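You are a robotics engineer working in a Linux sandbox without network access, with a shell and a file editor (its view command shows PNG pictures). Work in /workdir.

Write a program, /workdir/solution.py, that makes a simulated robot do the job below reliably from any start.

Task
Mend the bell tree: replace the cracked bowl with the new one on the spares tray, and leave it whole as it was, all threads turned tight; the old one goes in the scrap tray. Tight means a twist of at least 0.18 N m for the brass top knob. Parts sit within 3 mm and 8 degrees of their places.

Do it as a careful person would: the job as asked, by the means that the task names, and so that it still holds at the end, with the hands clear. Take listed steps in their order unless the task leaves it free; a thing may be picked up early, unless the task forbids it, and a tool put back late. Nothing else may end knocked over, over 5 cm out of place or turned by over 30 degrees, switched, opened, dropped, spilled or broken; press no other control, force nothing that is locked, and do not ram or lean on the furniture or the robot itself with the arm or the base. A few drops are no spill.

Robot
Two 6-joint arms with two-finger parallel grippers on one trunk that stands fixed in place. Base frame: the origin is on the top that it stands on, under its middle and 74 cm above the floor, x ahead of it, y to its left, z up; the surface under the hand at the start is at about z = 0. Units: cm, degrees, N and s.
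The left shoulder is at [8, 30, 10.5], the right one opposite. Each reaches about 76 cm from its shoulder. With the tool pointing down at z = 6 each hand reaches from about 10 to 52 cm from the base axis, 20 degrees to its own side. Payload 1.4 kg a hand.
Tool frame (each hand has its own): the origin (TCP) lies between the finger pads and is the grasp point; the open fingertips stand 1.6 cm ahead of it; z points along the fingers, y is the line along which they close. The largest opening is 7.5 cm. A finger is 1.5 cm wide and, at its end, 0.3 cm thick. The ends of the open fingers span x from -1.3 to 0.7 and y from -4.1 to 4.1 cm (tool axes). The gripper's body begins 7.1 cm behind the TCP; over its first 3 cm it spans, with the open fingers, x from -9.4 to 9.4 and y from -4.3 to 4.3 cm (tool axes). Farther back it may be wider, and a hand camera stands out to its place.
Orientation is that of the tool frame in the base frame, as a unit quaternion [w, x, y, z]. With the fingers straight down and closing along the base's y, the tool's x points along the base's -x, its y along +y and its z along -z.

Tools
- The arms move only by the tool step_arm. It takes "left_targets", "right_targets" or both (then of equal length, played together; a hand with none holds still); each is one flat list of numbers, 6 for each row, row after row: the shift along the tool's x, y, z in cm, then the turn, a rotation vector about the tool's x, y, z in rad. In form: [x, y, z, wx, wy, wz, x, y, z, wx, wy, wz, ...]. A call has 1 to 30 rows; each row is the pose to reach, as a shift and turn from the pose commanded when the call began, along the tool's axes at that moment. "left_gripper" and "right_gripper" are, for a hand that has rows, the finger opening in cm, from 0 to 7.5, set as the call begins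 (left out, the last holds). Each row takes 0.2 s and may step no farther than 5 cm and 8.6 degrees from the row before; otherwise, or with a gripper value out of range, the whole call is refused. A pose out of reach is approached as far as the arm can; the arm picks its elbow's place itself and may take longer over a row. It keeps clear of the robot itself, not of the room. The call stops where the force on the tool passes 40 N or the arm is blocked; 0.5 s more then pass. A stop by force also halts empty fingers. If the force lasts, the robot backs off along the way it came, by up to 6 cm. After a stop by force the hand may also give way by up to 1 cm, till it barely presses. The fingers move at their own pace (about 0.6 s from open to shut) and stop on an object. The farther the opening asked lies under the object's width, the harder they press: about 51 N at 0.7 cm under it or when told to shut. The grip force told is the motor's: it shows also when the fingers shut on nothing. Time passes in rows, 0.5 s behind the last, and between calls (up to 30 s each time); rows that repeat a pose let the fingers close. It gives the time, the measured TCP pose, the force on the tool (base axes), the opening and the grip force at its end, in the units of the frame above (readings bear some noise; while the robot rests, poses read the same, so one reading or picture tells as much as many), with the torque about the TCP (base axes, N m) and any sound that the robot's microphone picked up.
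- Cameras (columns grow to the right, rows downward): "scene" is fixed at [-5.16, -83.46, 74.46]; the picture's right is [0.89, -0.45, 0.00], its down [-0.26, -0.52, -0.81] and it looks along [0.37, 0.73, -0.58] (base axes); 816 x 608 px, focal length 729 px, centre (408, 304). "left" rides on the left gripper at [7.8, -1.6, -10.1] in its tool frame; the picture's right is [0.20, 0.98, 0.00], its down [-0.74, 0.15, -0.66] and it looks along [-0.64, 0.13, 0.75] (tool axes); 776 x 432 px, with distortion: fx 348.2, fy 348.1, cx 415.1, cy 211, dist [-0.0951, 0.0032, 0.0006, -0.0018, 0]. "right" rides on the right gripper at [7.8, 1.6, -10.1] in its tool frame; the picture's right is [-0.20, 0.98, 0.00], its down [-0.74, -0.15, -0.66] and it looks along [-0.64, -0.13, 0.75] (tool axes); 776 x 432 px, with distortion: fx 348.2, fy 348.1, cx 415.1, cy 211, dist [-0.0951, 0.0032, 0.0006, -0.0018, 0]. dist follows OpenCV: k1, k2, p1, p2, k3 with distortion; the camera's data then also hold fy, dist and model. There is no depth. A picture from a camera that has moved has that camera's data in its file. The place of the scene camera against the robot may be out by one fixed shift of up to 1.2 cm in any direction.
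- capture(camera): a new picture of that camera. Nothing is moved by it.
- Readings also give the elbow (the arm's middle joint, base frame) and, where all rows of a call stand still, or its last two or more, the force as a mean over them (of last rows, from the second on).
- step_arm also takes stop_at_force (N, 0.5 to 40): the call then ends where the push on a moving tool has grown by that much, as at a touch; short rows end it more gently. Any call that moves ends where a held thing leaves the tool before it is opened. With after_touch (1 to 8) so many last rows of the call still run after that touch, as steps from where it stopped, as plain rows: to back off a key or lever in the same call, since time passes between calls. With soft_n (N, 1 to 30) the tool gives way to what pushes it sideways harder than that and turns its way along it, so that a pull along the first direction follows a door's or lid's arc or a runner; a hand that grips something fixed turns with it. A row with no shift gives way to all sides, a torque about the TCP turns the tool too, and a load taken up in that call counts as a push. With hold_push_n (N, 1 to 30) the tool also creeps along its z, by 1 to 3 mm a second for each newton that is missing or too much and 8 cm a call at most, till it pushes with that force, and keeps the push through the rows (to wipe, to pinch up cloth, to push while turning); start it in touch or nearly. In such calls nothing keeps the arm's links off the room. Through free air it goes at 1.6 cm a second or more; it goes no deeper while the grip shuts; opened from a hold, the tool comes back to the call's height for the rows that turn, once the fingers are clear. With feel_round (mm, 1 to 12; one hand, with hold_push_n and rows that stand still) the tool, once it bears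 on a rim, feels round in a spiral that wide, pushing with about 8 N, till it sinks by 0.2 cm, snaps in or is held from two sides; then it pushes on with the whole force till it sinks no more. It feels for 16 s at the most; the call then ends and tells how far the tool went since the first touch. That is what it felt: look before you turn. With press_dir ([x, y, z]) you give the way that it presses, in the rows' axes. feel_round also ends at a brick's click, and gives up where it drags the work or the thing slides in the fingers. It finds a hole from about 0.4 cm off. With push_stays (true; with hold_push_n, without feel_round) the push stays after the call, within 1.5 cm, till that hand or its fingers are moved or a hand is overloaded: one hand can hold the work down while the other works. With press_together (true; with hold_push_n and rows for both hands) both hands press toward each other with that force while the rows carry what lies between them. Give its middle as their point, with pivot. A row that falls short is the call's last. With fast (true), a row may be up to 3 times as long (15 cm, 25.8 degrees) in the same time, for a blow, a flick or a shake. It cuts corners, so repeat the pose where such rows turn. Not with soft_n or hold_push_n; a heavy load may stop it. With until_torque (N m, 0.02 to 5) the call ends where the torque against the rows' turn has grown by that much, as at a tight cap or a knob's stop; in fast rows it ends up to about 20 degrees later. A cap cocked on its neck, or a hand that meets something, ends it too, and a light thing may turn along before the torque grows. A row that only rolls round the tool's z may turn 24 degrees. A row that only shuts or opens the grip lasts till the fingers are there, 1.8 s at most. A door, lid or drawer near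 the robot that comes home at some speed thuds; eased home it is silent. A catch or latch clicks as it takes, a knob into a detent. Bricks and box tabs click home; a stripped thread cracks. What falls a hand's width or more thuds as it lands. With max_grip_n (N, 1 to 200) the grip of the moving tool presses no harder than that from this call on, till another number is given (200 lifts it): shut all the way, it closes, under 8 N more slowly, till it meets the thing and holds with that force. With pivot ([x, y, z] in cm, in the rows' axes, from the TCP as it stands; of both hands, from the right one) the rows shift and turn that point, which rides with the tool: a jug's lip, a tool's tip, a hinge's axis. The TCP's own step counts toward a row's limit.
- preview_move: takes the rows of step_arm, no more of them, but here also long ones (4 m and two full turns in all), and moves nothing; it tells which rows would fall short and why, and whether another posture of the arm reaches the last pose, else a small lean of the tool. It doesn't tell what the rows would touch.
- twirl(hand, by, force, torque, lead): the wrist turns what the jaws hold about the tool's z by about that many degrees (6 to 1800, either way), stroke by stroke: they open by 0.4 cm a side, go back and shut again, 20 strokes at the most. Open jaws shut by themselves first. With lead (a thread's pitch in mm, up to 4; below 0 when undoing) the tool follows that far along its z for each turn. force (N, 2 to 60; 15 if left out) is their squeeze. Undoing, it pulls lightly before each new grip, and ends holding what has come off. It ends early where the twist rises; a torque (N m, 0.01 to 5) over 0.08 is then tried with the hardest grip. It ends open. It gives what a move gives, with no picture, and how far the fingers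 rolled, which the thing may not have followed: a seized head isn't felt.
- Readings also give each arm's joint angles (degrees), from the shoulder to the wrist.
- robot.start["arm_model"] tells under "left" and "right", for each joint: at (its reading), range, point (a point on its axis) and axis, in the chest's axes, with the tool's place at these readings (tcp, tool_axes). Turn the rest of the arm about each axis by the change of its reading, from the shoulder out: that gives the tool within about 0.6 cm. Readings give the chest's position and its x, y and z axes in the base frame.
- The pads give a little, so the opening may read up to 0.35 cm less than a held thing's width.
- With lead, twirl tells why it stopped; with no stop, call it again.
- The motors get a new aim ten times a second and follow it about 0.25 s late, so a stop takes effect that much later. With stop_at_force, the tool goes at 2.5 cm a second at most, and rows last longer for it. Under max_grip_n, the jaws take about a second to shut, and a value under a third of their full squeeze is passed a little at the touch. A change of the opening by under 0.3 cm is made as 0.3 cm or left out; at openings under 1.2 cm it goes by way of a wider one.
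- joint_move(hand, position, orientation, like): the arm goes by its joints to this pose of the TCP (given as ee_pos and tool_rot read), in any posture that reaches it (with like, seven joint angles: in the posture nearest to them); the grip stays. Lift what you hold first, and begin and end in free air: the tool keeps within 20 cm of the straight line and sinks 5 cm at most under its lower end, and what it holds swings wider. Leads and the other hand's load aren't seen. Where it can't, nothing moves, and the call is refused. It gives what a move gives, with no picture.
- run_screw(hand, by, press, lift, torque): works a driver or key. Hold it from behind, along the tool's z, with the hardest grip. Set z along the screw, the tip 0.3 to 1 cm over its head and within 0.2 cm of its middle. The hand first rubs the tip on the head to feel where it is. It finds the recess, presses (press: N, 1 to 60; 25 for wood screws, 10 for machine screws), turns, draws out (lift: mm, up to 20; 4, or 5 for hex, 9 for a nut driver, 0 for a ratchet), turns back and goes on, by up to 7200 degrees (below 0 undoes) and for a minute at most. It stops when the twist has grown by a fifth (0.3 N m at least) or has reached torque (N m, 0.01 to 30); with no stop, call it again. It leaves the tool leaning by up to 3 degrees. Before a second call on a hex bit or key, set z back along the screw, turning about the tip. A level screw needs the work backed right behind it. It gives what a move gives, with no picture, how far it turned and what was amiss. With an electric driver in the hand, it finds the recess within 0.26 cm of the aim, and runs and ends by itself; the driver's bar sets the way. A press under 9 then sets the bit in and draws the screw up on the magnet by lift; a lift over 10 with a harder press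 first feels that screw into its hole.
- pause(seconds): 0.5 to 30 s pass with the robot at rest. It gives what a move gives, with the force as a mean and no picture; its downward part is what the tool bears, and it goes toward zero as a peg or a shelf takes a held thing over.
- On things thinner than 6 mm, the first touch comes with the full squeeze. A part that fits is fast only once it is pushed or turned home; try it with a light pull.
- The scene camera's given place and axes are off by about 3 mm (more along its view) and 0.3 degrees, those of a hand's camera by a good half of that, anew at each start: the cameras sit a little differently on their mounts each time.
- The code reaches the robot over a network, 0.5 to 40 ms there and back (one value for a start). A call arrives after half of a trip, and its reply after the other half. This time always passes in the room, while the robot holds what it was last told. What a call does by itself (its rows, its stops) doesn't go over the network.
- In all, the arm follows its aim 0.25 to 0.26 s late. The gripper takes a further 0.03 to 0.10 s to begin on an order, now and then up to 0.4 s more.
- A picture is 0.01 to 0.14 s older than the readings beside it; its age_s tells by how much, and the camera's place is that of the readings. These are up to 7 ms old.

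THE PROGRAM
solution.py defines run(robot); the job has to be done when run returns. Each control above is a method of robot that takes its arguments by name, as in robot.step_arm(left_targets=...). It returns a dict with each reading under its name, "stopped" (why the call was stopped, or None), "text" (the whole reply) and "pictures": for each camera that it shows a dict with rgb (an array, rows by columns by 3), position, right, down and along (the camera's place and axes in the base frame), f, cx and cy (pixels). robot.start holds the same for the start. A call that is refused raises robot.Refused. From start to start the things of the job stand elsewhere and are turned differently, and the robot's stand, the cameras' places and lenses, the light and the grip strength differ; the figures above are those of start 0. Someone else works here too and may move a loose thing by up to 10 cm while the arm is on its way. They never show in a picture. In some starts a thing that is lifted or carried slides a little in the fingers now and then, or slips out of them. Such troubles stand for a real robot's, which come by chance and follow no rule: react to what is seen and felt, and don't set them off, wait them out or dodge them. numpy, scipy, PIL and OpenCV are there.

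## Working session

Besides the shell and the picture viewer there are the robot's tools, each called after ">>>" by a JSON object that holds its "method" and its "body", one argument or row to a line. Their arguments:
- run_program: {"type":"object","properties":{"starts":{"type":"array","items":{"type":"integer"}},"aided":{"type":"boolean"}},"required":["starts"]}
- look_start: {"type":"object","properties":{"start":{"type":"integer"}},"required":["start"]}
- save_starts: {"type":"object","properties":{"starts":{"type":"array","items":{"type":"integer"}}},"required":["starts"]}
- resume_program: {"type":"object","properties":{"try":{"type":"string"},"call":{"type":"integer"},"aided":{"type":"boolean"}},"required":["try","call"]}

Start 0 reads:
time_s: 0.0
left_ee_pos: [39.86, 29.55, 11.31]
left_tool_rot: [-0.008, 0.0, 1.0, -0.004]
left_contact_force: [0.4, -0.1, -0.4]
left_torque: [0.01, -0.01, 0.0]
left_finger_gap: 7.49
left_finger_force: 0.2
left_joint angles: [0.5, 25.6, 0.0, 76.0, 79.3, 89.5, 0.4]
left_elbow: [19.39, 29.91, 34.3]
right_ee_pos: [39.56, -29.62, 12.18]
right_tool_rot: [-0.021, 0.0, 1.0, 0.004]
right_contact_force: [0.1, -0.4, -0.4]
right_torque: [0.02, -0.01, -0.02]
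right_finger_gap: 7.49
right_finger_force: 0.0
right_joint angles: [0.4, 26.5, 0.0, 72.9, 82.9, 89.6, 0.4]
right_elbow: [19.79, -29.89, 34.09]
chest position: [-0.01, -0.01, 10.5]
chest axes: [[1.0, 0.0, 0.0], [0.0, 1.0, 0.0], [0.0, 0.0, 1.0]]
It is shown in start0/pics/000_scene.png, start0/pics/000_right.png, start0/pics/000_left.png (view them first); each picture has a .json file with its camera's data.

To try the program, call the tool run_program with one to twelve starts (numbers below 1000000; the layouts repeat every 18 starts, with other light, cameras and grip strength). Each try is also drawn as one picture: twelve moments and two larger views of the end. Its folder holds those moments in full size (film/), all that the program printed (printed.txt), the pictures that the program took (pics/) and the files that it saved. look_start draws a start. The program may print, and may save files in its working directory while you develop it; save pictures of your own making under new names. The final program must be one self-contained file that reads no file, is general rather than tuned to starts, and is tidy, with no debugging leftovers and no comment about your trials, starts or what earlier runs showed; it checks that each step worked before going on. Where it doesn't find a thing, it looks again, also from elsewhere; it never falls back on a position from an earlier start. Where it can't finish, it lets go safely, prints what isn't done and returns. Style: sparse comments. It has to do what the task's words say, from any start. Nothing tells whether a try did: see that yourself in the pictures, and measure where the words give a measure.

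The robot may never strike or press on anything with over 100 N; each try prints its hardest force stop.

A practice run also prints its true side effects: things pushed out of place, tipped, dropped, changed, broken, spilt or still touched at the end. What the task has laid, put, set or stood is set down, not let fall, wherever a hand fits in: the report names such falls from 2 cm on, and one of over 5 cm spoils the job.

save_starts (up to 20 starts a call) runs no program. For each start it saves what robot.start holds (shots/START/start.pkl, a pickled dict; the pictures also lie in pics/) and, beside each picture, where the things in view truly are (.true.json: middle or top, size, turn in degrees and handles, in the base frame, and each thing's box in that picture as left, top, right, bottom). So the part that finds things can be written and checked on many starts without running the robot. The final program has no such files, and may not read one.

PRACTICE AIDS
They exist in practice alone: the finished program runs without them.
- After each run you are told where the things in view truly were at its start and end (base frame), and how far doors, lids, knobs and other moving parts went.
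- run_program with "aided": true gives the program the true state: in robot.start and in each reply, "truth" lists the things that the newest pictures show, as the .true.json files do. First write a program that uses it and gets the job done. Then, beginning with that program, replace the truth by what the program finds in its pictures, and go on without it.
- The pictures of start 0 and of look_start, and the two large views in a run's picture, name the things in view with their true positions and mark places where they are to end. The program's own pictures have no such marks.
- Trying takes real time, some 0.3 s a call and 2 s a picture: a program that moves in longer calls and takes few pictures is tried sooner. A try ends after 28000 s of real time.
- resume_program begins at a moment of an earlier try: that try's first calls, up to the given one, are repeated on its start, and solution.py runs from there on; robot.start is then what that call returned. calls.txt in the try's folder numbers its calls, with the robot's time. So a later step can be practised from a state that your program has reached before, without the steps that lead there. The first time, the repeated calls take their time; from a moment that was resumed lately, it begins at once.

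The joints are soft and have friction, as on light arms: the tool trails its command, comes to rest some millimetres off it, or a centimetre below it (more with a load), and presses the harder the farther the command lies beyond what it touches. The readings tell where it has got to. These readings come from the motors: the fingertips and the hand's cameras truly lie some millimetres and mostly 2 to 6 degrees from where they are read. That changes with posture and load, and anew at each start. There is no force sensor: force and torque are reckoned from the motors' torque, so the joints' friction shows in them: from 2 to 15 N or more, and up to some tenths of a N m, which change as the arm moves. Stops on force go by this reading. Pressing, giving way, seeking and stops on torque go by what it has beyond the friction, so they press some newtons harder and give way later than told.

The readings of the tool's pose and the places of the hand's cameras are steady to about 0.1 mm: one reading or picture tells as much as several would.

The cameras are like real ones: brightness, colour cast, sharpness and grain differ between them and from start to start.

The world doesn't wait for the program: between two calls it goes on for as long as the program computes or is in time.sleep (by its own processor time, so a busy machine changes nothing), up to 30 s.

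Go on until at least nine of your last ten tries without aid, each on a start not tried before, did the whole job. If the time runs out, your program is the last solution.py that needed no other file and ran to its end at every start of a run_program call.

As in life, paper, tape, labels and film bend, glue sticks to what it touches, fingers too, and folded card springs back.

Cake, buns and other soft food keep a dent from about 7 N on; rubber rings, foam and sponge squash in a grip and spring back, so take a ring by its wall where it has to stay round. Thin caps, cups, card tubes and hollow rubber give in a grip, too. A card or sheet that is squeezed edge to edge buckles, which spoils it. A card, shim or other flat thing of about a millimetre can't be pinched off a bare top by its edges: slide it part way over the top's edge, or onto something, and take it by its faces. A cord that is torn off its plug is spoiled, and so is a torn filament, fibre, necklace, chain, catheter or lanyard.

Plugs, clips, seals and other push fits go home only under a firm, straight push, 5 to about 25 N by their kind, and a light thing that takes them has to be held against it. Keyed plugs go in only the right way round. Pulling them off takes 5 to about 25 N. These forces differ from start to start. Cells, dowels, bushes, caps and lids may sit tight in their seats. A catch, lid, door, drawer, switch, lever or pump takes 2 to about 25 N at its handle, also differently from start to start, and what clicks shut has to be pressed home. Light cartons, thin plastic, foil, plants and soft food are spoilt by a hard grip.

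```bash
cd /workdir && ls -laR . | head -50 && cat start0/pics/*.json && nproc && free -g && python3 -c "import cv2, scipy, numpy; print(cv2.__version__, scipy.__version__, numpy.__version__)"
```

```text
.:
total 16
drwxr-xr-x  4 agent agent 4096 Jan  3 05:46 .
drwxr-xr-x 22 root  root  4096 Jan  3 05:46 ..
drwxr-xr-x  2 agent agent 4096 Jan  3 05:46 pics
drwxr-xr-x  3 agent agent 4096 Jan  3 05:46 start0

./pics:
total 8
drwxr-xr-x 2 agent agent 4096 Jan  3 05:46 .
drwxr-xr-x 4 agent agent 4096 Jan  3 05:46 ..

./start0:
total 12
drwxr-xr-x 3 agent agent 4096 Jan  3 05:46 .
drwxr-xr-x 4 agent agent 4096 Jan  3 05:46 ..
drwxr-xr-x 2 agent agent 4096 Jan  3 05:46 pics

./start0/pics:
total 1528
drwxr-xr-x 2 agent agent   4096 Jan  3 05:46 .
drwxr-xr-x 3 agent agent   4096 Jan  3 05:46 ..
-rw-r--r-- 1 agent agent    275 Jan  1  1970 000_left.json
-rw-r--r-- 1 agent agent 381873 Jan  1  1970 000_left.png
-rw-r--r-- 1 agent agent    277 Jan  1  1970 000_right.json
-rw-r--r-- 1 agent agent 412576 Jan  1  1970 000_right.png
-rw-r--r-- 1 agent agent    195 Jan  1  1970 000_scene.json
-rw-r--r-- 1 agent agent 743506 Jan  1  1970 000_scene.png
{"position": [32.25, 27.86, 21.56], "right": [-0.2015, 0.9795, -0.0039], "down": [0.7494, 0.1567, 0.6433], "along": [0.6308, 0.1268, -0.7655], "f": 348.2, "cx": 415.1, "cy": 211.0, "fy": 348.1, "dist": [-0.0951, 0.0032, 0.0006, -0.0018, 0], "model": "radial", "age_s": 0.043}{"position": [32.14, -28.08, 22.62], "right": [0.2029, 0.9792, -0.0015], "down": [0.7658, -0.1577, 0.6235], "along": [0.6103, -0.1277, -0.7819], "f": 348.2, "cx": 415.1, "cy": 211.0, "fy": 348.1, "dist": [-0.0951, 0.0032, 0.0006, -0.0018, 0], "model": "radial", "age_s": 0.018}{"position": [-5.16, -83.46, 74.46], "right": [0.891, -0.4539, 0.0], "down": [-0.2636, -0.5174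, -0.8142], "along": [0.3696, 0.7254, -0.5806], "f": 728.9, "cx": 408.0, "cy": 304.0, "age_s": 0.024}2
               total        used        free      shared  buff/cache   available
Mem:               3           0           3           0           0           3
Swap:              0           0           0
4.12.0 1.16.1 2.3.5
```

View /workdir/start0/pics/000_scene.png

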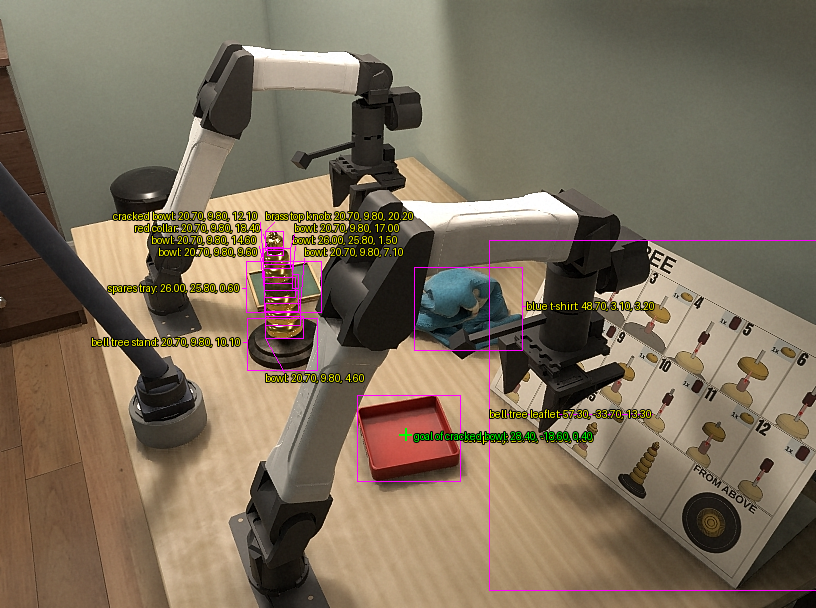

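View /workdir/start0/pics/000_right.png

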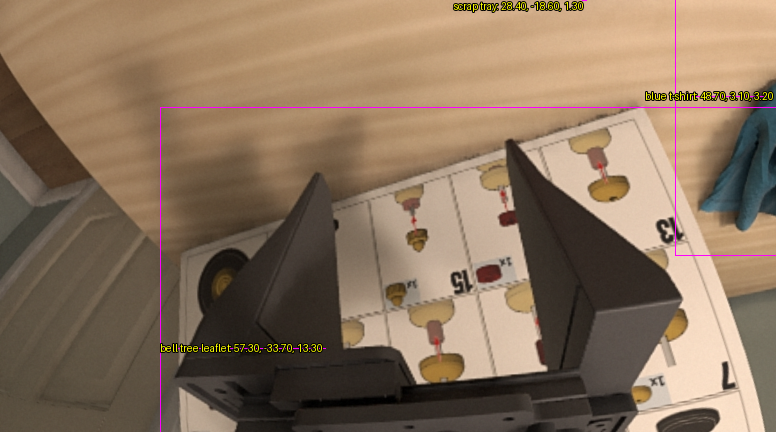

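View /workdir/start0/pics/000_left.png

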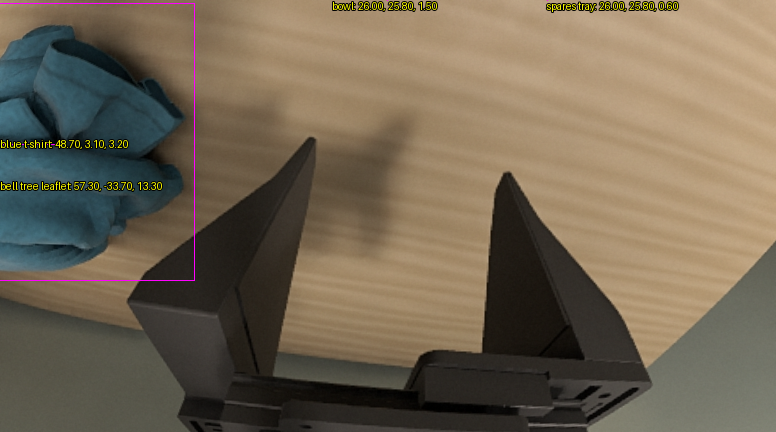

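>>> {"method": "save_starts", "body": {
  "starts": [0,1,2,3,4,5,6,7,8,9,10,11,12,13,14,15,16,17,18,19]
}}

```text
shots/0: start.pkl, pics/000_scene.true.json, pics/000_right.true.json, pics/000_left.true.json
shots/1: start.pkl, pics/000_scene.true.json, pics/000_right.true.json, pics/000_left.true.json
shots/2: start.pkl, pics/000_scene.true.json, pics/000_right.true.json, pics/000_left.true.json
shots/3: start.pkl, pics/000_scene.true.json, pics/000_right.true.json, pics/000_left.true.json
shots/4: start.pkl, pics/000_scene.true.json, pics/000_right.true.json, pics/000_left.true.json
shots/5: start.pkl, pics/000_scene.true.json, pics/000_right.true.json, pics/000_left.true.json
shots/6: start.pkl, pics/000_scene.true.json, pics/000_right.true.json, pics/000_left.true.json
shots/7: start.pkl, pics/000_scene.true.json, pics/000_right.true.json, pics/000_left.true.json
shots/8: start.pkl, pics/000_scene.true.json, pics/000_right.true.json, pics/000_left.true.json
shots/9: start.pkl, pics/000_scene.true.json, pics/000_right.true.json, pics/000_left.true.json
shots/10: start.pkl, pics/000_scene.true.json, pics/000_right.true.json, pics/000_left.true.json
shots/11: start.pkl, pics/000_scene.true.json, pics/000_right.true.json, pics/000_left.true.json
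shots/12: start.pkl, pics/000_scene.true.json, pics/000_right.true.json, pics/000_left.true.json
shots/13: start.pkl, pics/000_scene.true.json, pics/000_right.true.json, pics/000_left.true.json
shots/14: start.pkl, pics/000_scene.true.json, pics/000_right.true.json, pics/000_left.true.json
shots/15: start.pkl, pics/000_scene.true.json, pics/000_right.true.json, pics/000_left.true.json
shots/16: start.pkl, pics/000_scene.true.json, pics/000_right.true.json, pics/000_left.true.json
shots/17: start.pkl, pics/000_scene.true.json, pics/000_right.true.json, pics/000_left.true.json
shots/18: start.pkl, pics/000_scene.true.json, pics/000_right.true.json, pics/000_left.true.json
shots/19: start.pkl, pics/000_scene.true.json, pics/000_right.true.json, pics/000_left.true.json
```

```bash
cd /workdir && ls shots/0/pics && cat shots/0/pics/000_scene.true.json && python3 -c "
import pickle,pprint
d=pickle.load(open('shots/0/start.pkl','rb'))
for k,v in d.items():
    if k=='pictures':
        for c,p in v.items():
            print(c,{a:(b.shape if a=='rgb' else b) for a,b in p.items()})
    else: print(k, v)
"
```

```text
000_left.json
000_left.png
000_left.true.json
000_right.json
000_right.png
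000_right.true.json
000_scene.json
000_scene.png
000_scene.true.json
{"time_s": 0.0, "things": [{"name": "bell tree stand", "centre": [20.7, 9.8, 10.1], "size": [12.4, 12.4, 20.1], "yaw": -85.0, "tilt": 0, "foot_top_z": [0.0, 20.1], "box": [247, 318, 317, 370]}, {"name": "bowl", "centre": [20.7, 9.8, 4.6], "size": [5.8, 6.0, 1.8], "yaw": -85.0, "tilt": 0, "foot_top_z": [3.7, 5.5], "box": [265, 316, 303, 338]}, {"name": "bowl", "centre": [20.7, 9.8, 7.1], "size": [5.4, 5.6, 1.8], "yaw": -85.0, "tilt": 0, "foot_top_z": [6.2, 8.0], "box": [265, 303, 300, 325]}, {"name": "bowl", "centre": [20.7, 9.8, 9.6], "size": [5.0, 5.2, 1.8], "yaw": -85.0, "tilt": 0, "foot_top_z": [8.7, 10.5], "box": [264, 290, 298, 311]}, {"name": "bowl", "centre": [26.0, 25.8, 1.5], "size": [4.6, 4.8, 1.8], "yaw": 83.0, "tilt": 0, "foot_top_z": [0.6, 2.4], "box": [292, 274, 298, 288]}, {"name": "bowl", "centre": [20.7, 9.8, 14.6], "size": [4.2, 4.4, 1.8], "yaw": -85.0, "tilt": 0, "foot_top_z": [13.7, 15.5], "box": [263, 264, 292, 283]}, {"name": "bowl", "centre": [20.7, 9.8, 17.0], "size": [3.8, 4.0, 1.8], "yaw": -85.0, "tilt": 0, "foot_top_z": [16.1, 17.9], "box": [263, 248, 290, 268]}, {"name": "red collar", "centre": [20.7, 9.8, 18.4], "size": [2.1, 2.1, 0.9], "yaw": -85.0, "tilt": 0, "foot_top_z": [17.9, 18.8], "box": [267, 247, 283, 255]}, {"name": "brass top knob", "centre": [20.7, 9.8, 20.2], "size": [2.6, 2.5, 2.5], "yaw": -85.0, "tilt": 0, "foot_top_z": [18.9, 21.4], "box": [265, 231, 283, 250]}, {"name": "cracked bowl", "centre": [20.7, 9.8, 12.1], "size": [4.6, 4.8, 1.8], "yaw": -85.0, "tilt": 0, "foot_top_z": [11.2, 13.0], "box": [264, 277, 295, 297]}, {"name": "scrap tray", "top": [28.4, -18.6, 0.4], "size": [11.4, 11.4], "yaw": -103.0}, {"name": "bell tree leaflet", "centre": [57.3, -33.7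, 13.3], "size": [42.0, 19.3, 26.5], "yaw": -81.0, "tilt": 0, "foot_top_z": [0.0, 26.5], "box": [489, 240, 816, 590]}, {"name": "spares tray", "centre": [26.0, 25.8, 0.6], "size": [12.0, 12.0, 1.1], "yaw": -97.0, "tilt": 0, "foot_top_z": [0.0, 1.1], "box": [246, 261, 321, 312]}, {"name": "scrap tray", "centre": [28.4, -18.6, 1.3], "size": [12.0, 12.0, 2.5], "yaw": -103.0, "tilt": 0, "foot_top_z": [0.0, 2.5], "box": [357, 395, 460, 481]}, {"name": "blue t-shirt", "centre": [48.7, 3.1, 3.2], "corners": [[38.8, 7.5, 0.2], [55.8, -6.9, 0.4], [58.8, -2.0, 0.4], [44.0, 14.8, 0.8]], "top_z": 11.1, "own_corners": [[56.6, 3.5, 0.1], [49.4, 2.7, 0.1], [43.8, 12.9, 0.1], [54.2, -4.6, 0.1]], "lies_open": 0.2, "neck": [40.3, 5.3, 0.5], "box": [414, 267, 522, 350]}]}stopped None
text time_s: 0.0
left_ee_pos: [39.86, 29.55, 11.31]
left_tool_rot: [-0.008, 0.0, 1.0, -0.004]
left_contact_force: [0.4, -0.1, -0.4]
left_torque: [0.01, -0.01, 0.0]
left_finger_gap: 7.49
left_finger_force: 0.2
left_joint angles: [0.5, 25.6, 0.0, 76.0, 79.3, 89.5, 0.4]
left_elbow: [19.39, 29.91, 34.3]
right_ee_pos: [39.56, -29.62, 12.18]
right_tool_rot: [-0.021, 0.0, 1.0, 0.004]
right_contact_force: [0.1, -0.4, -0.4]
right_torque: [0.02, -0.01, -0.02]
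right_finger_gap: 7.49
right_finger_force: 0.0
right_joint angles: [0.4, 26.5, 0.0, 72.9, 82.9, 89.6, 0.4]
right_elbow: [19.79, -29.89, 34.09]
chest position: [-0.01, -0.01, 10.5]
chest axes: [[1.0, 0.0, 0.0], [0.0, 1.0, 0.0], [0.0, 0.0, 1.0]]
time_s 0.0
left_ee_pos [39.86, 29.55, 11.31]
left_tool_rot [-0.008, 0.0, 1.0, -0.004]
left_contact_force [0.4, -0.1, -0.4]
left_torque [0.01, -0.01, 0.0]
left_finger_gap 7.49
left_finger_force 0.2
left_joint angles [0.5, 25.6, 0.0, 76.0, 79.3, 89.5, 0.4]
left_elbow [19.39, 29.91, 34.3]
right_ee_pos [39.56, -29.62, 12.18]
right_tool_rot [-0.021, 0.0, 1.0, 0.004]
right_contact_force [0.1, -0.4, -0.4]
right_torque [0.02, -0.01, -0.02]
right_finger_gap 7.49
right_finger_force 0.0
right_joint angles [0.4, 26.5, 0.0, 72.9, 82.9, 89.6, 0.4]
right_elbow [19.79, -29.89, 34.09]
chest position [-0.01, -0.01, 10.5]
chest axes [[1.0, 0.0, 0.0], [0.0, 1.0, 0.0], [0.0, 0.0, 1.0]]
scene {'position': array([ -5.16, -83.46,  74.46]), 'right': array([ 0.891 , -0.4539,  0.    ]), 'down': array([-0.2636, -0.5174, -0.8142]), 'along': array([ 0.3696,  0.7254, -0.5806]), 'f': 728.9, 'cx': 408.0, 'cy': 304.0, 'age_s': 0.024, 'rgb': (608, 816, 3)}
right {'position': array([ 32.14, -28.08,  22.62]), 'right': array([ 0.2029,  0.9792, -0.0015]), 'down': array([ 0.7658, -0.1577,  0.6235]), 'along': array([ 0.6103, -0.1277, -0.7819]), 'f': 348.2, 'cx': 415.1, 'cy': 211.0, 'fy': 348.1, 'dist': array([-0.0951,  0.0032,  0.0006, -0.0018,  0.    ]), 'model': 'radial', 'age_s': 0.018, 'rgb': (432, 776, 3)}
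left {'position': array([32.25, 27.86, 21.56]), 'right': array([-0.2015,  0.9795, -0.0039]), 'down': array([0.7494, 0.1567, 0.6433]), 'along': array([ 0.6308,  0.1268, -0.7655]), 'f': 348.2, 'cx': 415.1, 'cy': 211.0, 'fy': 348.1, 'dist': array([-0.0951,  0.0032,  0.0006, -0.0018,  0.    ]), 'model': 'radial', 'age_s': 0.043, 'rgb': (432, 776, 3)}
arm_model {'left': {'at': [0.46, 25.61, 0.01, 75.97, 79.28, 89.52, 0.41], 'range': [[-148.0, 173.0], [-88.0, 118.0], [0.0, 0.0], [2.0, 175.0], [-88.0, 88.0], [2.0, 178.0], [-118.0, 118.0]], 'point': [[6.0, 30.0, -4.09], [8.0, 29.98, 0.0], [8.0, 29.98, 0.0], [19.41, 29.89, 23.81], [44.62, 29.69, 24.77], [48.46, 29.66, 17.31], [44.45, 29.66, 13.84]], 'axis': [[0.0, 0.0, -1.0], [0.008, 1.0, 0.0], [0.0, 0.0, 0.0], [0.008, 1.0, 0.0], [0.008, 1.0, 0.0], [0.9999, -0.008, -0.0149], [0.015, 0.0082, 0.9999]], 'slides': [False, False, False, False, False, False, False], 'tcp': [39.86, 29.56, 0.81], 'tool_axes': [[-0.9999, 0.0008, 0.015], [0.0006, 1.0, -0.0082], [-0.015, -0.0082, -0.9999]]}, 'right': {'at': [0.42, 26.53, 0.0, 72.93, 82.89, 89.63, 0.38], 'range': [[-148.0, 173.0], [-88.0, 118.0], [0.0, 0.0], [2.0, 175.0], [-88.0, 88.0], [2.0, 178.0], [-118.0, 118.0]], 'point': [[6.0, -30.0, -4.09], [8.0, -29.98, 0.0], [8.0, -29.98, 0.0], [19.79, -29.9, 23.62], [44.94, -29.72, 25.52], [48.59, -29.69, 17.96], [44.49, -29.7, 14.6]], 'axis': [[0.0, 0.0, 1.0], [-0.0073, 1.0, 0.0], [0.0, 0.0, 0.0], [-0.0073, 1.0, 0.0], [-0.0073, 1.0, 0.0], [-0.9991, -0.0072, 0.041], [-0.041, 0.0061, -0.9991]], 'slides': [False, False, False, False, False, False, False], 'tcp': [39.56, -29.62, 1.69], 'tool_axes': [[-0.9992, -0.0006, 0.041], [-0.0003, 1.0, 0.0062], [-0.041, 0.0061, -0.9991]]}}
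```

View /workdir/shots/0/pics/000_scene.png

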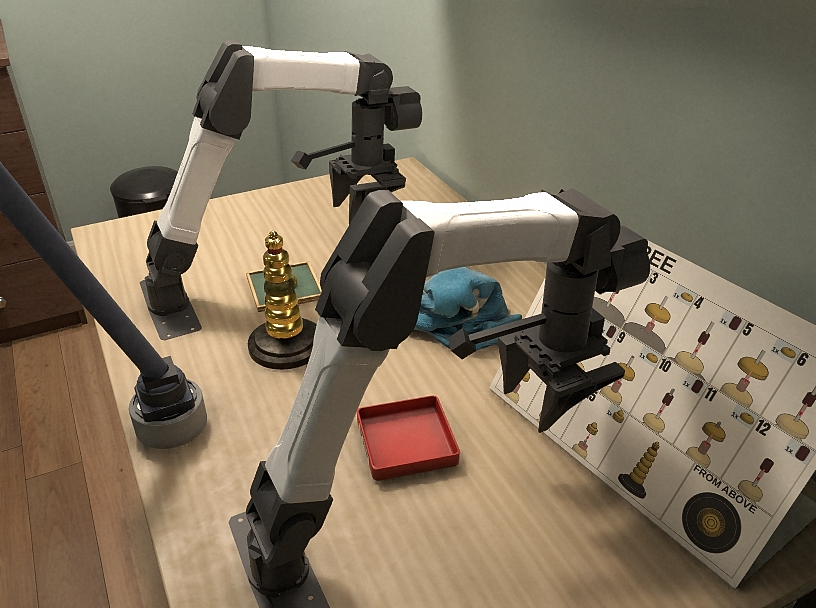

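```bash
cd /workdir && python3 -c "
import json,pickle
for s in range(20):
    t={}
    print('--- start',s)
    d=pickle.load(open(f'shots/{s}/start.pkl','rb'))
    print('  cam',d['pictures']['scene']['position'],d['pictures']['scene']['along'],d['pictures']['scene']['f'],d['left_ee_pos'],d['right_ee_pos'],d['chest position'])
    th=json.load(open(f'shots/{s}/pics/000_scene.true.json'))['things']
    st=[x for x in th if x['name']=='bell tree stand']
    out=[]
    for x in th:
        if 'centre' not in x: continue
        c=x['centre']
        if st and x is not st[0] and abs(c[0]-st[0]['centre'][0])<0.5 and abs(c[1]-st[0]['centre'][1])<0.5:
            out.append((c[2],x['name'][:7],x['size'][1]))
        else: print('  ',x['name'],c,x.get('size'),x.get('yaw'))
    print('  ',sorted(out))
"
python3 -c "
from PIL import Image
for k in range(3):
    W=Image.new('RGB',(816*3*2//3,608*2*2//3))
    for i in range(6):
        im=Image.open(f'/workdir/shots/{k*6+i}/pics/000_scene.png').resize((544,405))
        W.paste(im,((i%3)*544,(i//3)*405))
    W.save(f'/workdir/pics/m{k}.png')
"
```

```text
--- start 0
  cam [ -5.16 -83.46  74.46] [ 0.3696  0.7254 -0.5806] 728.9 [39.86, 29.55, 11.31] [39.56, -29.62, 12.18] [-0.01, -0.01, 10.5]
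   bell tree stand [20.7, 9.8, 10.1] [12.4, 12.4, 20.1] -85.0
   bowl [26.0, 25.8, 1.5] [4.6, 4.8, 1.8] 83.0
   bell tree leaflet [57.3, -33.7, 13.3] [42.0, 19.3, 26.5] -81.0
   spares tray [26.0, 25.8, 0.6] [12.0, 12.0, 1.1] -97.0
   scrap tray [28.4, -18.6, 1.3] [12.0, 12.0, 2.5] -103.0
   blue t-shirt [48.7, 3.1, 3.2] None None
   [(4.6, 'bowl', 6.0), (7.1, 'bowl', 5.6), (9.6, 'bowl', 5.2), (12.1, 'cracked', 4.8), (14.6, 'bowl', 4.4), (17.0, 'bowl', 4.0), (18.4, 'red col', 2.1), (20.2, 'brass t', 2.5)]
--- start 1
  cam [-32.73 -61.01  84.91] [ 0.6028  0.4706 -0.6443] 767.9 [39.71, 29.62, 11.06] [39.81, -29.59, 11.69] [0.0, -0.01, 10.52]
   bell tree stand [16.7, 4.1, 10.1] [12.4, 12.4, 20.1] -148.0
   bowl [21.0, 24.3, 1.5] [4.6, 4.8, 1.8] -138.0
   bell tree leaflet [50.9, -37.3, 13.3] [42.0, 19.3, 26.5] -90.0
   scrap tray [23.3, -22.3, 1.3] [12.0, 12.0, 2.5] -105.0
   spares tray [23.0, 21.7, 0.6] [12.0, 12.0, 1.1] -98.0
   blue t-shirt [43.7, -1.9, 3.2] None None
   [(4.6, 'bowl', 6.0), (7.1, 'bowl', 5.6), (9.6, 'bowl', 5.2), (12.1, 'cracked', 4.8), (14.6, 'bowl', 4.4), (17.0, 'bowl', 4.0), (18.4, 'red col', 2.1), (20.2, 'brass t', 2.5)]
--- start 2
  cam [-13.1  -79.67  73.45] [ 0.4458  0.6798 -0.5824] 761.1 [39.85, 29.64, 11.18] [39.84, -29.59, 11.84] [-0.0, 0.0, 10.5]
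   bell tree stand [22.6, -0.4, 10.1] [12.4, 12.4, 20.1] -90.0
   bowl [29.8, 22.4, 1.5] [4.6, 4.8, 1.8] -88.0
   bell tree leaflet [55.3, -36.3, 13.3] [42.0, 19.3, 26.5] -92.0
   scrap tray [28.2, -23.8, 1.3] [12.0, 12.0, 2.5] -91.0
   spares tray [28.4, 19.5, 0.6] [12.0, 12.0, 1.1] -76.0
   blue t-shirt [48.7, -1.9, 3.2] None None
   [(4.6, 'bowl', 6.0), (7.1, 'bowl', 5.6), (9.6, 'bowl', 5.2), (12.1, 'cracked', 4.8), (14.6, 'bowl', 4.4), (17.0, 'bowl', 4.0), (18.4, 'red col', 2.1), (20.2, 'brass t', 2.5)]
--- start 3
  cam [-21.91  86.73  99.75] [ 0.3465 -0.6584 -0.6682] 835.2 [40.0, 29.65, 10.2] [39.72, -29.62, 12.6] [-0.01, 0.01, 10.49]
   bell tree stand [18.4, 5.0, 10.1] [12.4, 12.4, 20.1] -87.0
   bowl [27.4, 31.0, 1.5] [4.6, 4.8, 1.8] -139.0
   bell tree leaflet [51.3, -25.6, 13.3] [42.0, 19.3, 26.5] -94.0
   spares tray [24.3, 30.5, 0.6] [12.0, 12.0, 1.1] -86.0
   blue t-shirt [43.7, 8.1, 3.2] None None
   scrap tray [22.4, -11.9, 1.3] [12.0, 12.0, 2.5] -98.0
   [(4.6, 'bowl', 6.0), (7.1, 'bowl', 5.6), (9.6, 'bowl', 5.2), (12.1, 'cracked', 4.8), (14.6, 'bowl', 4.4), (17.0, 'bowl', 4.0), (18.4, 'red col', 2.1), (20.2, 'brass t', 2.5)]
--- start 4
  cam [-29.15  61.43  65.29] [ 0.57   -0.6189 -0.5405] 835.2 [39.64, 29.68, 11.17] [39.77, -29.64, 11.87] [-0.01, -0.02, 10.49]
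   bell tree stand [24.1, 9.0, 10.1] [12.4, 12.4, 20.1] -114.0
   bowl [30.8, 34.0, 1.5] [4.6, 4.8, 1.8] -33.0
   bell tree leaflet [54.5, -29.0, 13.3] [42.0, 19.3, 26.5] -88.0
   spares tray [29.7, 31.9, 0.6] [12.0, 12.0, 1.1] -95.0
   scrap tray [27.6, -14.1, 1.3] [12.0, 12.0, 2.5] -92.0
   blue t-shirt [48.7, 8.1, 3.2] None None
   [(4.6, 'bowl', 6.0), (7.1, 'bowl', 5.6), (9.6, 'bowl', 5.2), (12.1, 'cracked', 4.8), (14.6, 'bowl', 4.4), (17.0, 'bowl', 4.0), (18.4, 'red col', 2.1), (20.2, 'brass t', 2.5)]
--- start 5
  cam [ 15.68 -66.58  93.6 ] [ 0.1037  0.5929 -0.7986] 684.7 [39.75, 29.58, 11.2] [39.77, -29.6, 11.82] [0.01, -0.0, 10.5]
   bell tree stand [16.9, 12.9, 10.1] [12.4, 12.4, 20.1] -67.0
   bowl [33.7, 28.0, 1.5] [4.6, 4.8, 1.8] 107.0
   spares tray [30.8, 30.4, 0.6] [12.0, 12.0, 1.1] -92.0
   bell tree leaflet [56.0, -27.4, 13.3] [42.0, 19.3, 26.5] -75.0
   scrap tray [29.1, -13.5, 1.3] [12.0, 12.0, 2.5] -77.0
   blue t-shirt [48.7, 8.1, 3.2] None None
   [(4.6, 'bowl', 6.0), (7.1, 'bowl', 5.6), (9.6, 'bowl', 5.2), (12.1, 'cracked', 4.8), (14.6, 'bowl', 4.4), (17.0, 'bowl', 4.0), (18.4, 'red col', 2.1), (20.2, 'brass t', 2.5)]
--- start 6
  cam [-19.47 -88.58 112.15] [ 0.4118  0.5749 -0.707 ] 835.2 [39.76, 29.61, 11.21] [39.9, -29.59, 11.81] [-0.0, -0.02, 10.5]
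   bell tree stand [27.2, 8.0, 10.1] [12.4, 12.4, 20.1] -68.0
   bowl [23.9, 23.9, 1.5] [4.6, 4.8, 1.8] 61.0
   bell tree leaflet [56.3, -33.7, 13.3] [42.0, 19.3, 26.5] -76.0
   spares tray [25.5, 24.4, 0.6] [12.0, 12.0, 1.1] -97.0
   scrap tray [27.7, -17.2, 1.3] [12.0, 12.0, 2.5] -84.0
   blue t-shirt [48.7, 3.1, 3.2] None None
   [(4.6, 'bowl', 6.0), (7.1, 'bowl', 5.6), (9.6, 'bowl', 5.2), (12.1, 'cracked', 4.8), (14.6, 'bowl', 4.4), (17.0, 'bowl', 4.0), (18.4, 'red col', 2.1), (20.2, 'brass t', 2.5)]
--- start 7
  cam [-19.28 -41.37  92.24] [ 0.5163  0.3794 -0.7678] 804.3 [39.71, 29.57, 11.18] [39.87, -29.65, 11.84] [0.0, 0.02, 10.5]
   bell tree stand [23.1, 5.8, 10.1] [12.4, 12.4, 20.1] -129.0
   bowl [30.3, 33.2, 1.5] [4.6, 4.8, 1.8] 22.0
   bell tree leaflet [53.7, -25.5, 13.3] [42.0, 19.3, 26.5] -93.0
   spares tray [28.7, 30.8, 0.6] [12.0, 12.0, 1.1] -97.0
   scrap tray [28.9, -12.9, 1.3] [12.0, 12.0, 2.5] -99.0
   blue t-shirt [48.7, 8.1, 3.2] None None
   [(4.6, 'bowl', 6.0), (7.1, 'bowl', 5.6), (9.6, 'bowl', 5.2), (12.1, 'cracked', 4.8), (14.6, 'bowl', 4.4), (17.0, 'bowl', 4.0), (18.4, 'red col', 2.1), (20.2, 'brass t', 2.5)]
--- start 8
  cam [-10.62 -90.54  41.24] [ 0.414   0.8769 -0.2442] 760.9 [39.78, 29.65, 11.87] [39.9, -29.66, 11.85] [0.01, -0.02, 10.5]
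   bell tree stand [17.6, 6.0, 10.1] [12.4, 12.4, 20.1] -51.0
   bowl [27.0, 27.9, 1.5] [4.6, 4.8, 1.8] 69.0
   bell tree leaflet [53.7, -26.3, 13.3] [42.0, 19.3, 26.5] -82.0
   spares tray [29.3, 27.8, 0.6] [12.0, 12.0, 1.1] -79.0
   scrap tray [29.3, -13.0, 1.3] [12.0, 12.0, 2.5] -97.0
   blue t-shirt [48.7, 8.1, 3.2] None None
   [(4.6, 'bowl', 6.0), (7.1, 'bowl', 5.6), (9.6, 'bowl', 5.2), (12.1, 'cracked', 4.8), (14.6, 'bowl', 4.4), (17.0, 'bowl', 4.0), (18.4, 'red col', 2.1), (20.2, 'brass t', 2.5)]
--- start 9
  cam [-40.13 -91.69  85.2 ] [ 0.5431  0.6748 -0.4997] 835.2 [39.67, 29.63, 11.17] [39.8, -29.66, 11.82] [-0.0, -0.01, 10.5]
   bell tree stand [24.0, 15.1, 10.1] [12.4, 12.4, 20.1] -56.0
   bowl [28.0, 37.7, 1.5] [4.6, 4.8, 1.8] -151.0
   bell tree leaflet [54.3, -24.2, 13.3] [42.0, 19.3, 26.5] -85.0
   spares tray [26.6, 34.9, 0.6] [12.0, 12.0, 1.1] -93.0
   blue t-shirt [48.7, 13.1, 3.2] None None
   scrap tray [27.2, -9.2, 1.3] [12.0, 12.0, 2.5] -62.0
   [(4.6, 'bowl', 6.0), (7.1, 'bowl', 5.6), (9.6, 'bowl', 5.2), (12.1, 'cracked', 4.8), (14.6, 'bowl', 4.4), (17.0, 'bowl', 4.0), (18.4, 'red col', 2.1), (20.2, 'brass t', 2.5)]
--- start 10
  cam [-31.61  96.79 144.  ] [ 0.3224 -0.5432 -0.7752] 835.2 [39.77, 29.56, 11.01] [39.8, -29.57, 11.59] [-0.01, -0.01, 10.5]
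   bell tree stand [22.7, 8.7, 10.1] [12.4, 12.4, 20.1] -141.0
   bowl [29.7, 32.5, 1.5] [4.6, 4.8, 1.8] -146.0
   spares tray [26.5, 30.3, 0.6] [12.0, 12.0, 1.1] -107.0
   bell tree leaflet [58.0, -24.3, 13.3] [42.0, 19.3, 26.5] -92.0
   scrap tray [26.9, -13.0, 1.3] [12.0, 12.0, 2.5] -71.0
   blue t-shirt [48.7, 8.1, 3.2] None None
   [(4.6, 'bowl', 6.0), (7.1, 'bowl', 5.6), (9.6, 'bowl', 5.2), (12.1, 'cracked', 4.8), (14.6, 'bowl', 4.4), (17.0, 'bowl', 4.0), (20.2, 'brass t', 2.5)]
--- start 11
  cam [-6.43 65.65 70.04] [ 0.3274 -0.706  -0.628 ] 821.0 [39.62, 29.58, 11.16] [39.85, -29.62, 11.71] [-0.01, -0.02, 10.5]
   bell tree stand [21.1, 7.3, 10.1] [12.4, 12.4, 20.1] -108.0
   bowl [34.4, 28.8, 1.5] [4.6, 4.8, 1.8] 148.0
   spares tray [31.8, 30.4, 0.6] [12.0, 12.0, 1.1] -86.0
   bell tree leaflet [56.6, -25.1, 13.3] [42.0, 19.3, 26.5] -97.0
   scrap tray [28.7, -13.5, 1.3] [12.0, 12.0, 2.5] -102.0
   blue t-shirt [48.7, 8.1, 3.2] None None
   [(4.6, 'bowl', 6.0), (7.1, 'bowl', 5.6), (9.6, 'bowl', 5.2), (12.1, 'cracked', 4.8), (14.6, 'bowl', 4.4), (17.0, 'bowl', 4.0), (18.4, 'red col', 2.1), (20.2, 'brass t', 2.5)]
--- start 12
  cam [-39.59  87.07  93.89] [ 0.4911 -0.6303 -0.6012] 835.2 [39.76, 29.58, 11.11] [39.8, -29.6, 11.7] [-0.0, 0.0, 10.5]
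   bell tree stand [20.3, 8.4, 10.1] [12.4, 12.4, 20.1] -69.0
   bowl [29.3, 36.0, 1.5] [4.6, 4.8, 1.8] 11.0
   bell tree leaflet [57.1, -25.3, 13.3] [42.0, 19.3, 26.5] -84.0
   spares tray [28.0, 37.0, 0.6] [12.0, 12.0, 1.1] -90.0
   blue t-shirt [48.7, 13.1, 3.2] None None
   scrap tray [29.4, -8.8, 1.3] [12.0, 12.0, 2.5] -91.0
   [(4.6, 'bowl', 6.0), (7.1, 'bowl', 5.6), (9.6, 'bowl', 5.2), (12.1, 'cracked', 4.8), (14.6, 'bowl', 4.4), (17.0, 'bowl', 4.0), (18.4, 'red col', 2.1), (20.2, 'brass t', 2.5)]
--- start 13
  cam [ -6.29 -70.37  91.95] [ 0.3441  0.5543 -0.7579] 741.1 [39.78, 29.61, 11.19] [39.83, -29.65, 11.83] [0.01, -0.0, 10.49]
   bell tree stand [19.7, -0.1, 10.1] [12.4, 12.4, 20.1] -33.0
   bowl [30.5, 18.5, 1.5] [4.6, 4.8, 1.8] 94.0
   spares tray [30.5, 18.5, 0.6] [12.0, 12.0, 1.1] -86.0
   bell tree leaflet [56.1, -38.4, 13.3] [42.0, 19.3, 26.5] -89.0
   scrap tray [27.8, -21.8, 1.3] [12.0, 12.0, 2.5] -88.0
   blue t-shirt [48.7, -1.9, 3.2] None None
   [(4.6, 'bowl', 6.0), (7.1, 'bowl', 5.6), (9.6, 'bowl', 5.2), (12.1, 'cracked', 4.8), (14.6, 'bowl', 4.4), (17.0, 'bowl', 4.0), (18.4, 'red col', 2.1), (20.2, 'brass t', 2.5)]
--- start 14
  cam [-20.2  -41.39  90.67] [ 0.5143  0.4185 -0.7486] 777.6 [39.78, 29.61, 10.53] [39.98, -29.57, 12.05] [-0.0, -0.01, 10.5]
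   bell tree stand [23.6, 13.6, 10.1] [12.4, 12.4, 20.1] -26.0
   bowl [19.6, 38.0, 1.5] [4.6, 4.8, 1.8] -176.0
   bell tree leaflet [55.7, -21.1, 13.3] [42.0, 19.3, 26.5] -91.0
   blue t-shirt [43.7, 13.1, 3.2] None None
   spares tray [22.4, 36.5, 0.6] [12.0, 12.0, 1.1] -96.0
   scrap tray [22.3, -8.3, 1.3] [12.0, 12.0, 2.5] -84.0
   [(4.6, 'bowl', 6.0), (7.1, 'bowl', 5.6), (9.6, 'bowl', 5.2), (12.1, 'cracked', 4.8), (14.6, 'bowl', 4.4), (17.0, 'bowl', 4.0), (18.4, 'red col', 2.1), (20.2, 'brass t', 2.5)]
--- start 15
  cam [-11.28  60.84  71.64] [ 0.4113 -0.6533 -0.6356] 835.2 [39.65, 29.69, 11.82] [39.85, -29.61, 11.82] [0.0, 0.0, 10.49]
   bell tree stand [24.8, 6.9, 10.1] [12.4, 12.4, 20.1] -75.0
   bowl [34.4, 29.3, 1.5] [4.6, 4.8, 1.8] 168.0
   spares tray [31.7, 30.7, 0.6] [12.0, 12.0, 1.1] -126.0
   bell tree leaflet [55.2, -25.6, 13.3] [42.0, 19.3, 26.5] -94.0
   scrap tray [27.3, -13.7, 1.3] [12.0, 12.0, 2.5] -92.0
   blue t-shirt [48.7, 8.1, 3.2] None None
   [(4.6, 'bowl', 6.0), (7.1, 'bowl', 5.6), (9.6, 'bowl', 5.2), (12.1, 'cracked', 4.8), (14.6, 'bowl', 4.4), (17.0, 'bowl', 4.0), (18.4, 'red col', 2.1), (20.2, 'brass t', 2.5)]
--- start 16
  cam [-28.88 -72.32  77.05] [ 0.6095  0.5393 -0.5811] 780.5 [39.83, 29.58, 11.19] [39.84, -29.62, 11.85] [0.0, 0.01, 10.5]
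   bell tree stand [23.0, -5.5, 10.1] [12.4, 12.4, 20.1] -89.0
   bowl [19.1, 19.5, 1.5] [4.6, 4.8, 1.8] 148.0
   bell tree leaflet [53.6, -41.0, 13.3] [42.0, 19.3, 26.5] -89.0
   scrap tray [24.6, -22.3, 1.3] [12.0, 12.0, 2.5] -76.0
   spares tray [21.7, 21.4, 0.6] [12.0, 12.0, 1.1] -101.0
   blue t-shirt [43.7, -1.9, 3.2] None None
   [(4.6, 'bowl', 6.0), (7.1, 'bowl', 5.6), (9.6, 'bowl', 5.2), (12.1, 'cracked', 4.8), (14.6, 'bowl', 4.4), (17.0, 'bowl', 4.0), (18.4, 'red col', 2.1), (20.2, 'brass t', 2.5)]
--- start 17
  cam [-37.55  72.77  97.73] [ 0.5157 -0.5545 -0.6531] 835.2 [39.87, 29.63, 11.19] [39.86, -29.66, 11.84] [0.01, -0.0, 10.5]
   bell tree stand [24.5, 6.9, 10.1] [12.4, 12.4, 20.1] -115.0
   bowl [25.3, 28.6, 1.5] [4.6, 4.8, 1.8] 74.0
   bell tree leaflet [55.2, -27.7, 13.3] [42.0, 19.3, 26.5] -93.0
   spares tray [25.3, 28.6, 0.6] [12.0, 12.0, 1.1] -106.0
   scrap tray [29.4, -11.8, 1.3] [12.0, 12.0, 2.5] -98.0
   blue t-shirt [48.7, 8.1, 3.2] None None
   [(4.6, 'bowl', 6.0), (7.1, 'bowl', 5.6), (9.6, 'bowl', 5.2), (12.1, 'cracked', 4.8), (14.6, 'bowl', 4.4), (17.0, 'bowl', 4.0), (18.4, 'red col', 2.1), (20.2, 'brass t', 2.5)]
--- start 18
  cam [-51.07  72.93  88.14] [ 0.5999 -0.5726 -0.5588] 835.2 [39.88, 29.59, 11.32] [39.59, -29.62, 12.2] [-0.01, -0.01, 10.5]
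   bell tree stand [20.7, 9.8, 10.1] [12.4, 12.4, 20.1] -85.0
   bowl [26.0, 25.8, 1.5] [4.6, 4.8, 1.8] 83.0
   bell tree leaflet [57.3, -33.7, 13.3] [42.0, 19.3, 26.5] -81.0
   spares tray [26.0, 25.8, 0.6] [12.0, 12.0, 1.1] -97.0
   scrap tray [28.4, -18.6, 1.3] [12.0, 12.0, 2.5] -103.0
   blue t-shirt [48.7, 3.1, 3.2] None None
   [(4.6, 'bowl', 6.0), (7.1, 'bowl', 5.6), (9.6, 'bowl', 5.2), (12.1, 'cracked', 4.8), (14.6, 'bowl', 4.4), (17.0, 'bowl', 4.0), (18.4, 'red col', 2.1), (20.2, 'brass t', 2.5)]
--- start 19
  cam [-13.04 -84.26  73.59] [ 0.3872  0.7152 -0.5818] 753.7 [39.71, 29.62, 11.06] [39.85, -29.58, 11.7] [0.01, 0.01, 10.51]
   bell tree stand [16.7, 4.1, 10.1] [12.4, 12.4, 20.1] -148.0
   bowl [21.0, 24.3, 1.5] [4.6, 4.8, 1.8] -138.0
   bell tree leaflet [50.9, -37.3, 13.3] [42.0, 19.3, 26.5] -90.0
   scrap tray [23.3, -22.3, 1.3] [12.0, 12.0, 2.5] -105.0
   spares tray [23.0, 21.7, 0.6] [12.0, 12.0, 1.1] -98.0
   blue t-shirt [43.7, -1.9, 3.2] None None
   [(4.6, 'bowl', 6.0), (7.1, 'bowl', 5.6), (9.6, 'bowl', 5.2), (12.1, 'cracked', 4.8), (14.6, 'bowl', 4.4), (17.0, 'bowl', 4.0), (18.4, 'red col', 2.1), (20.2, 'brass t', 2.5)]
```

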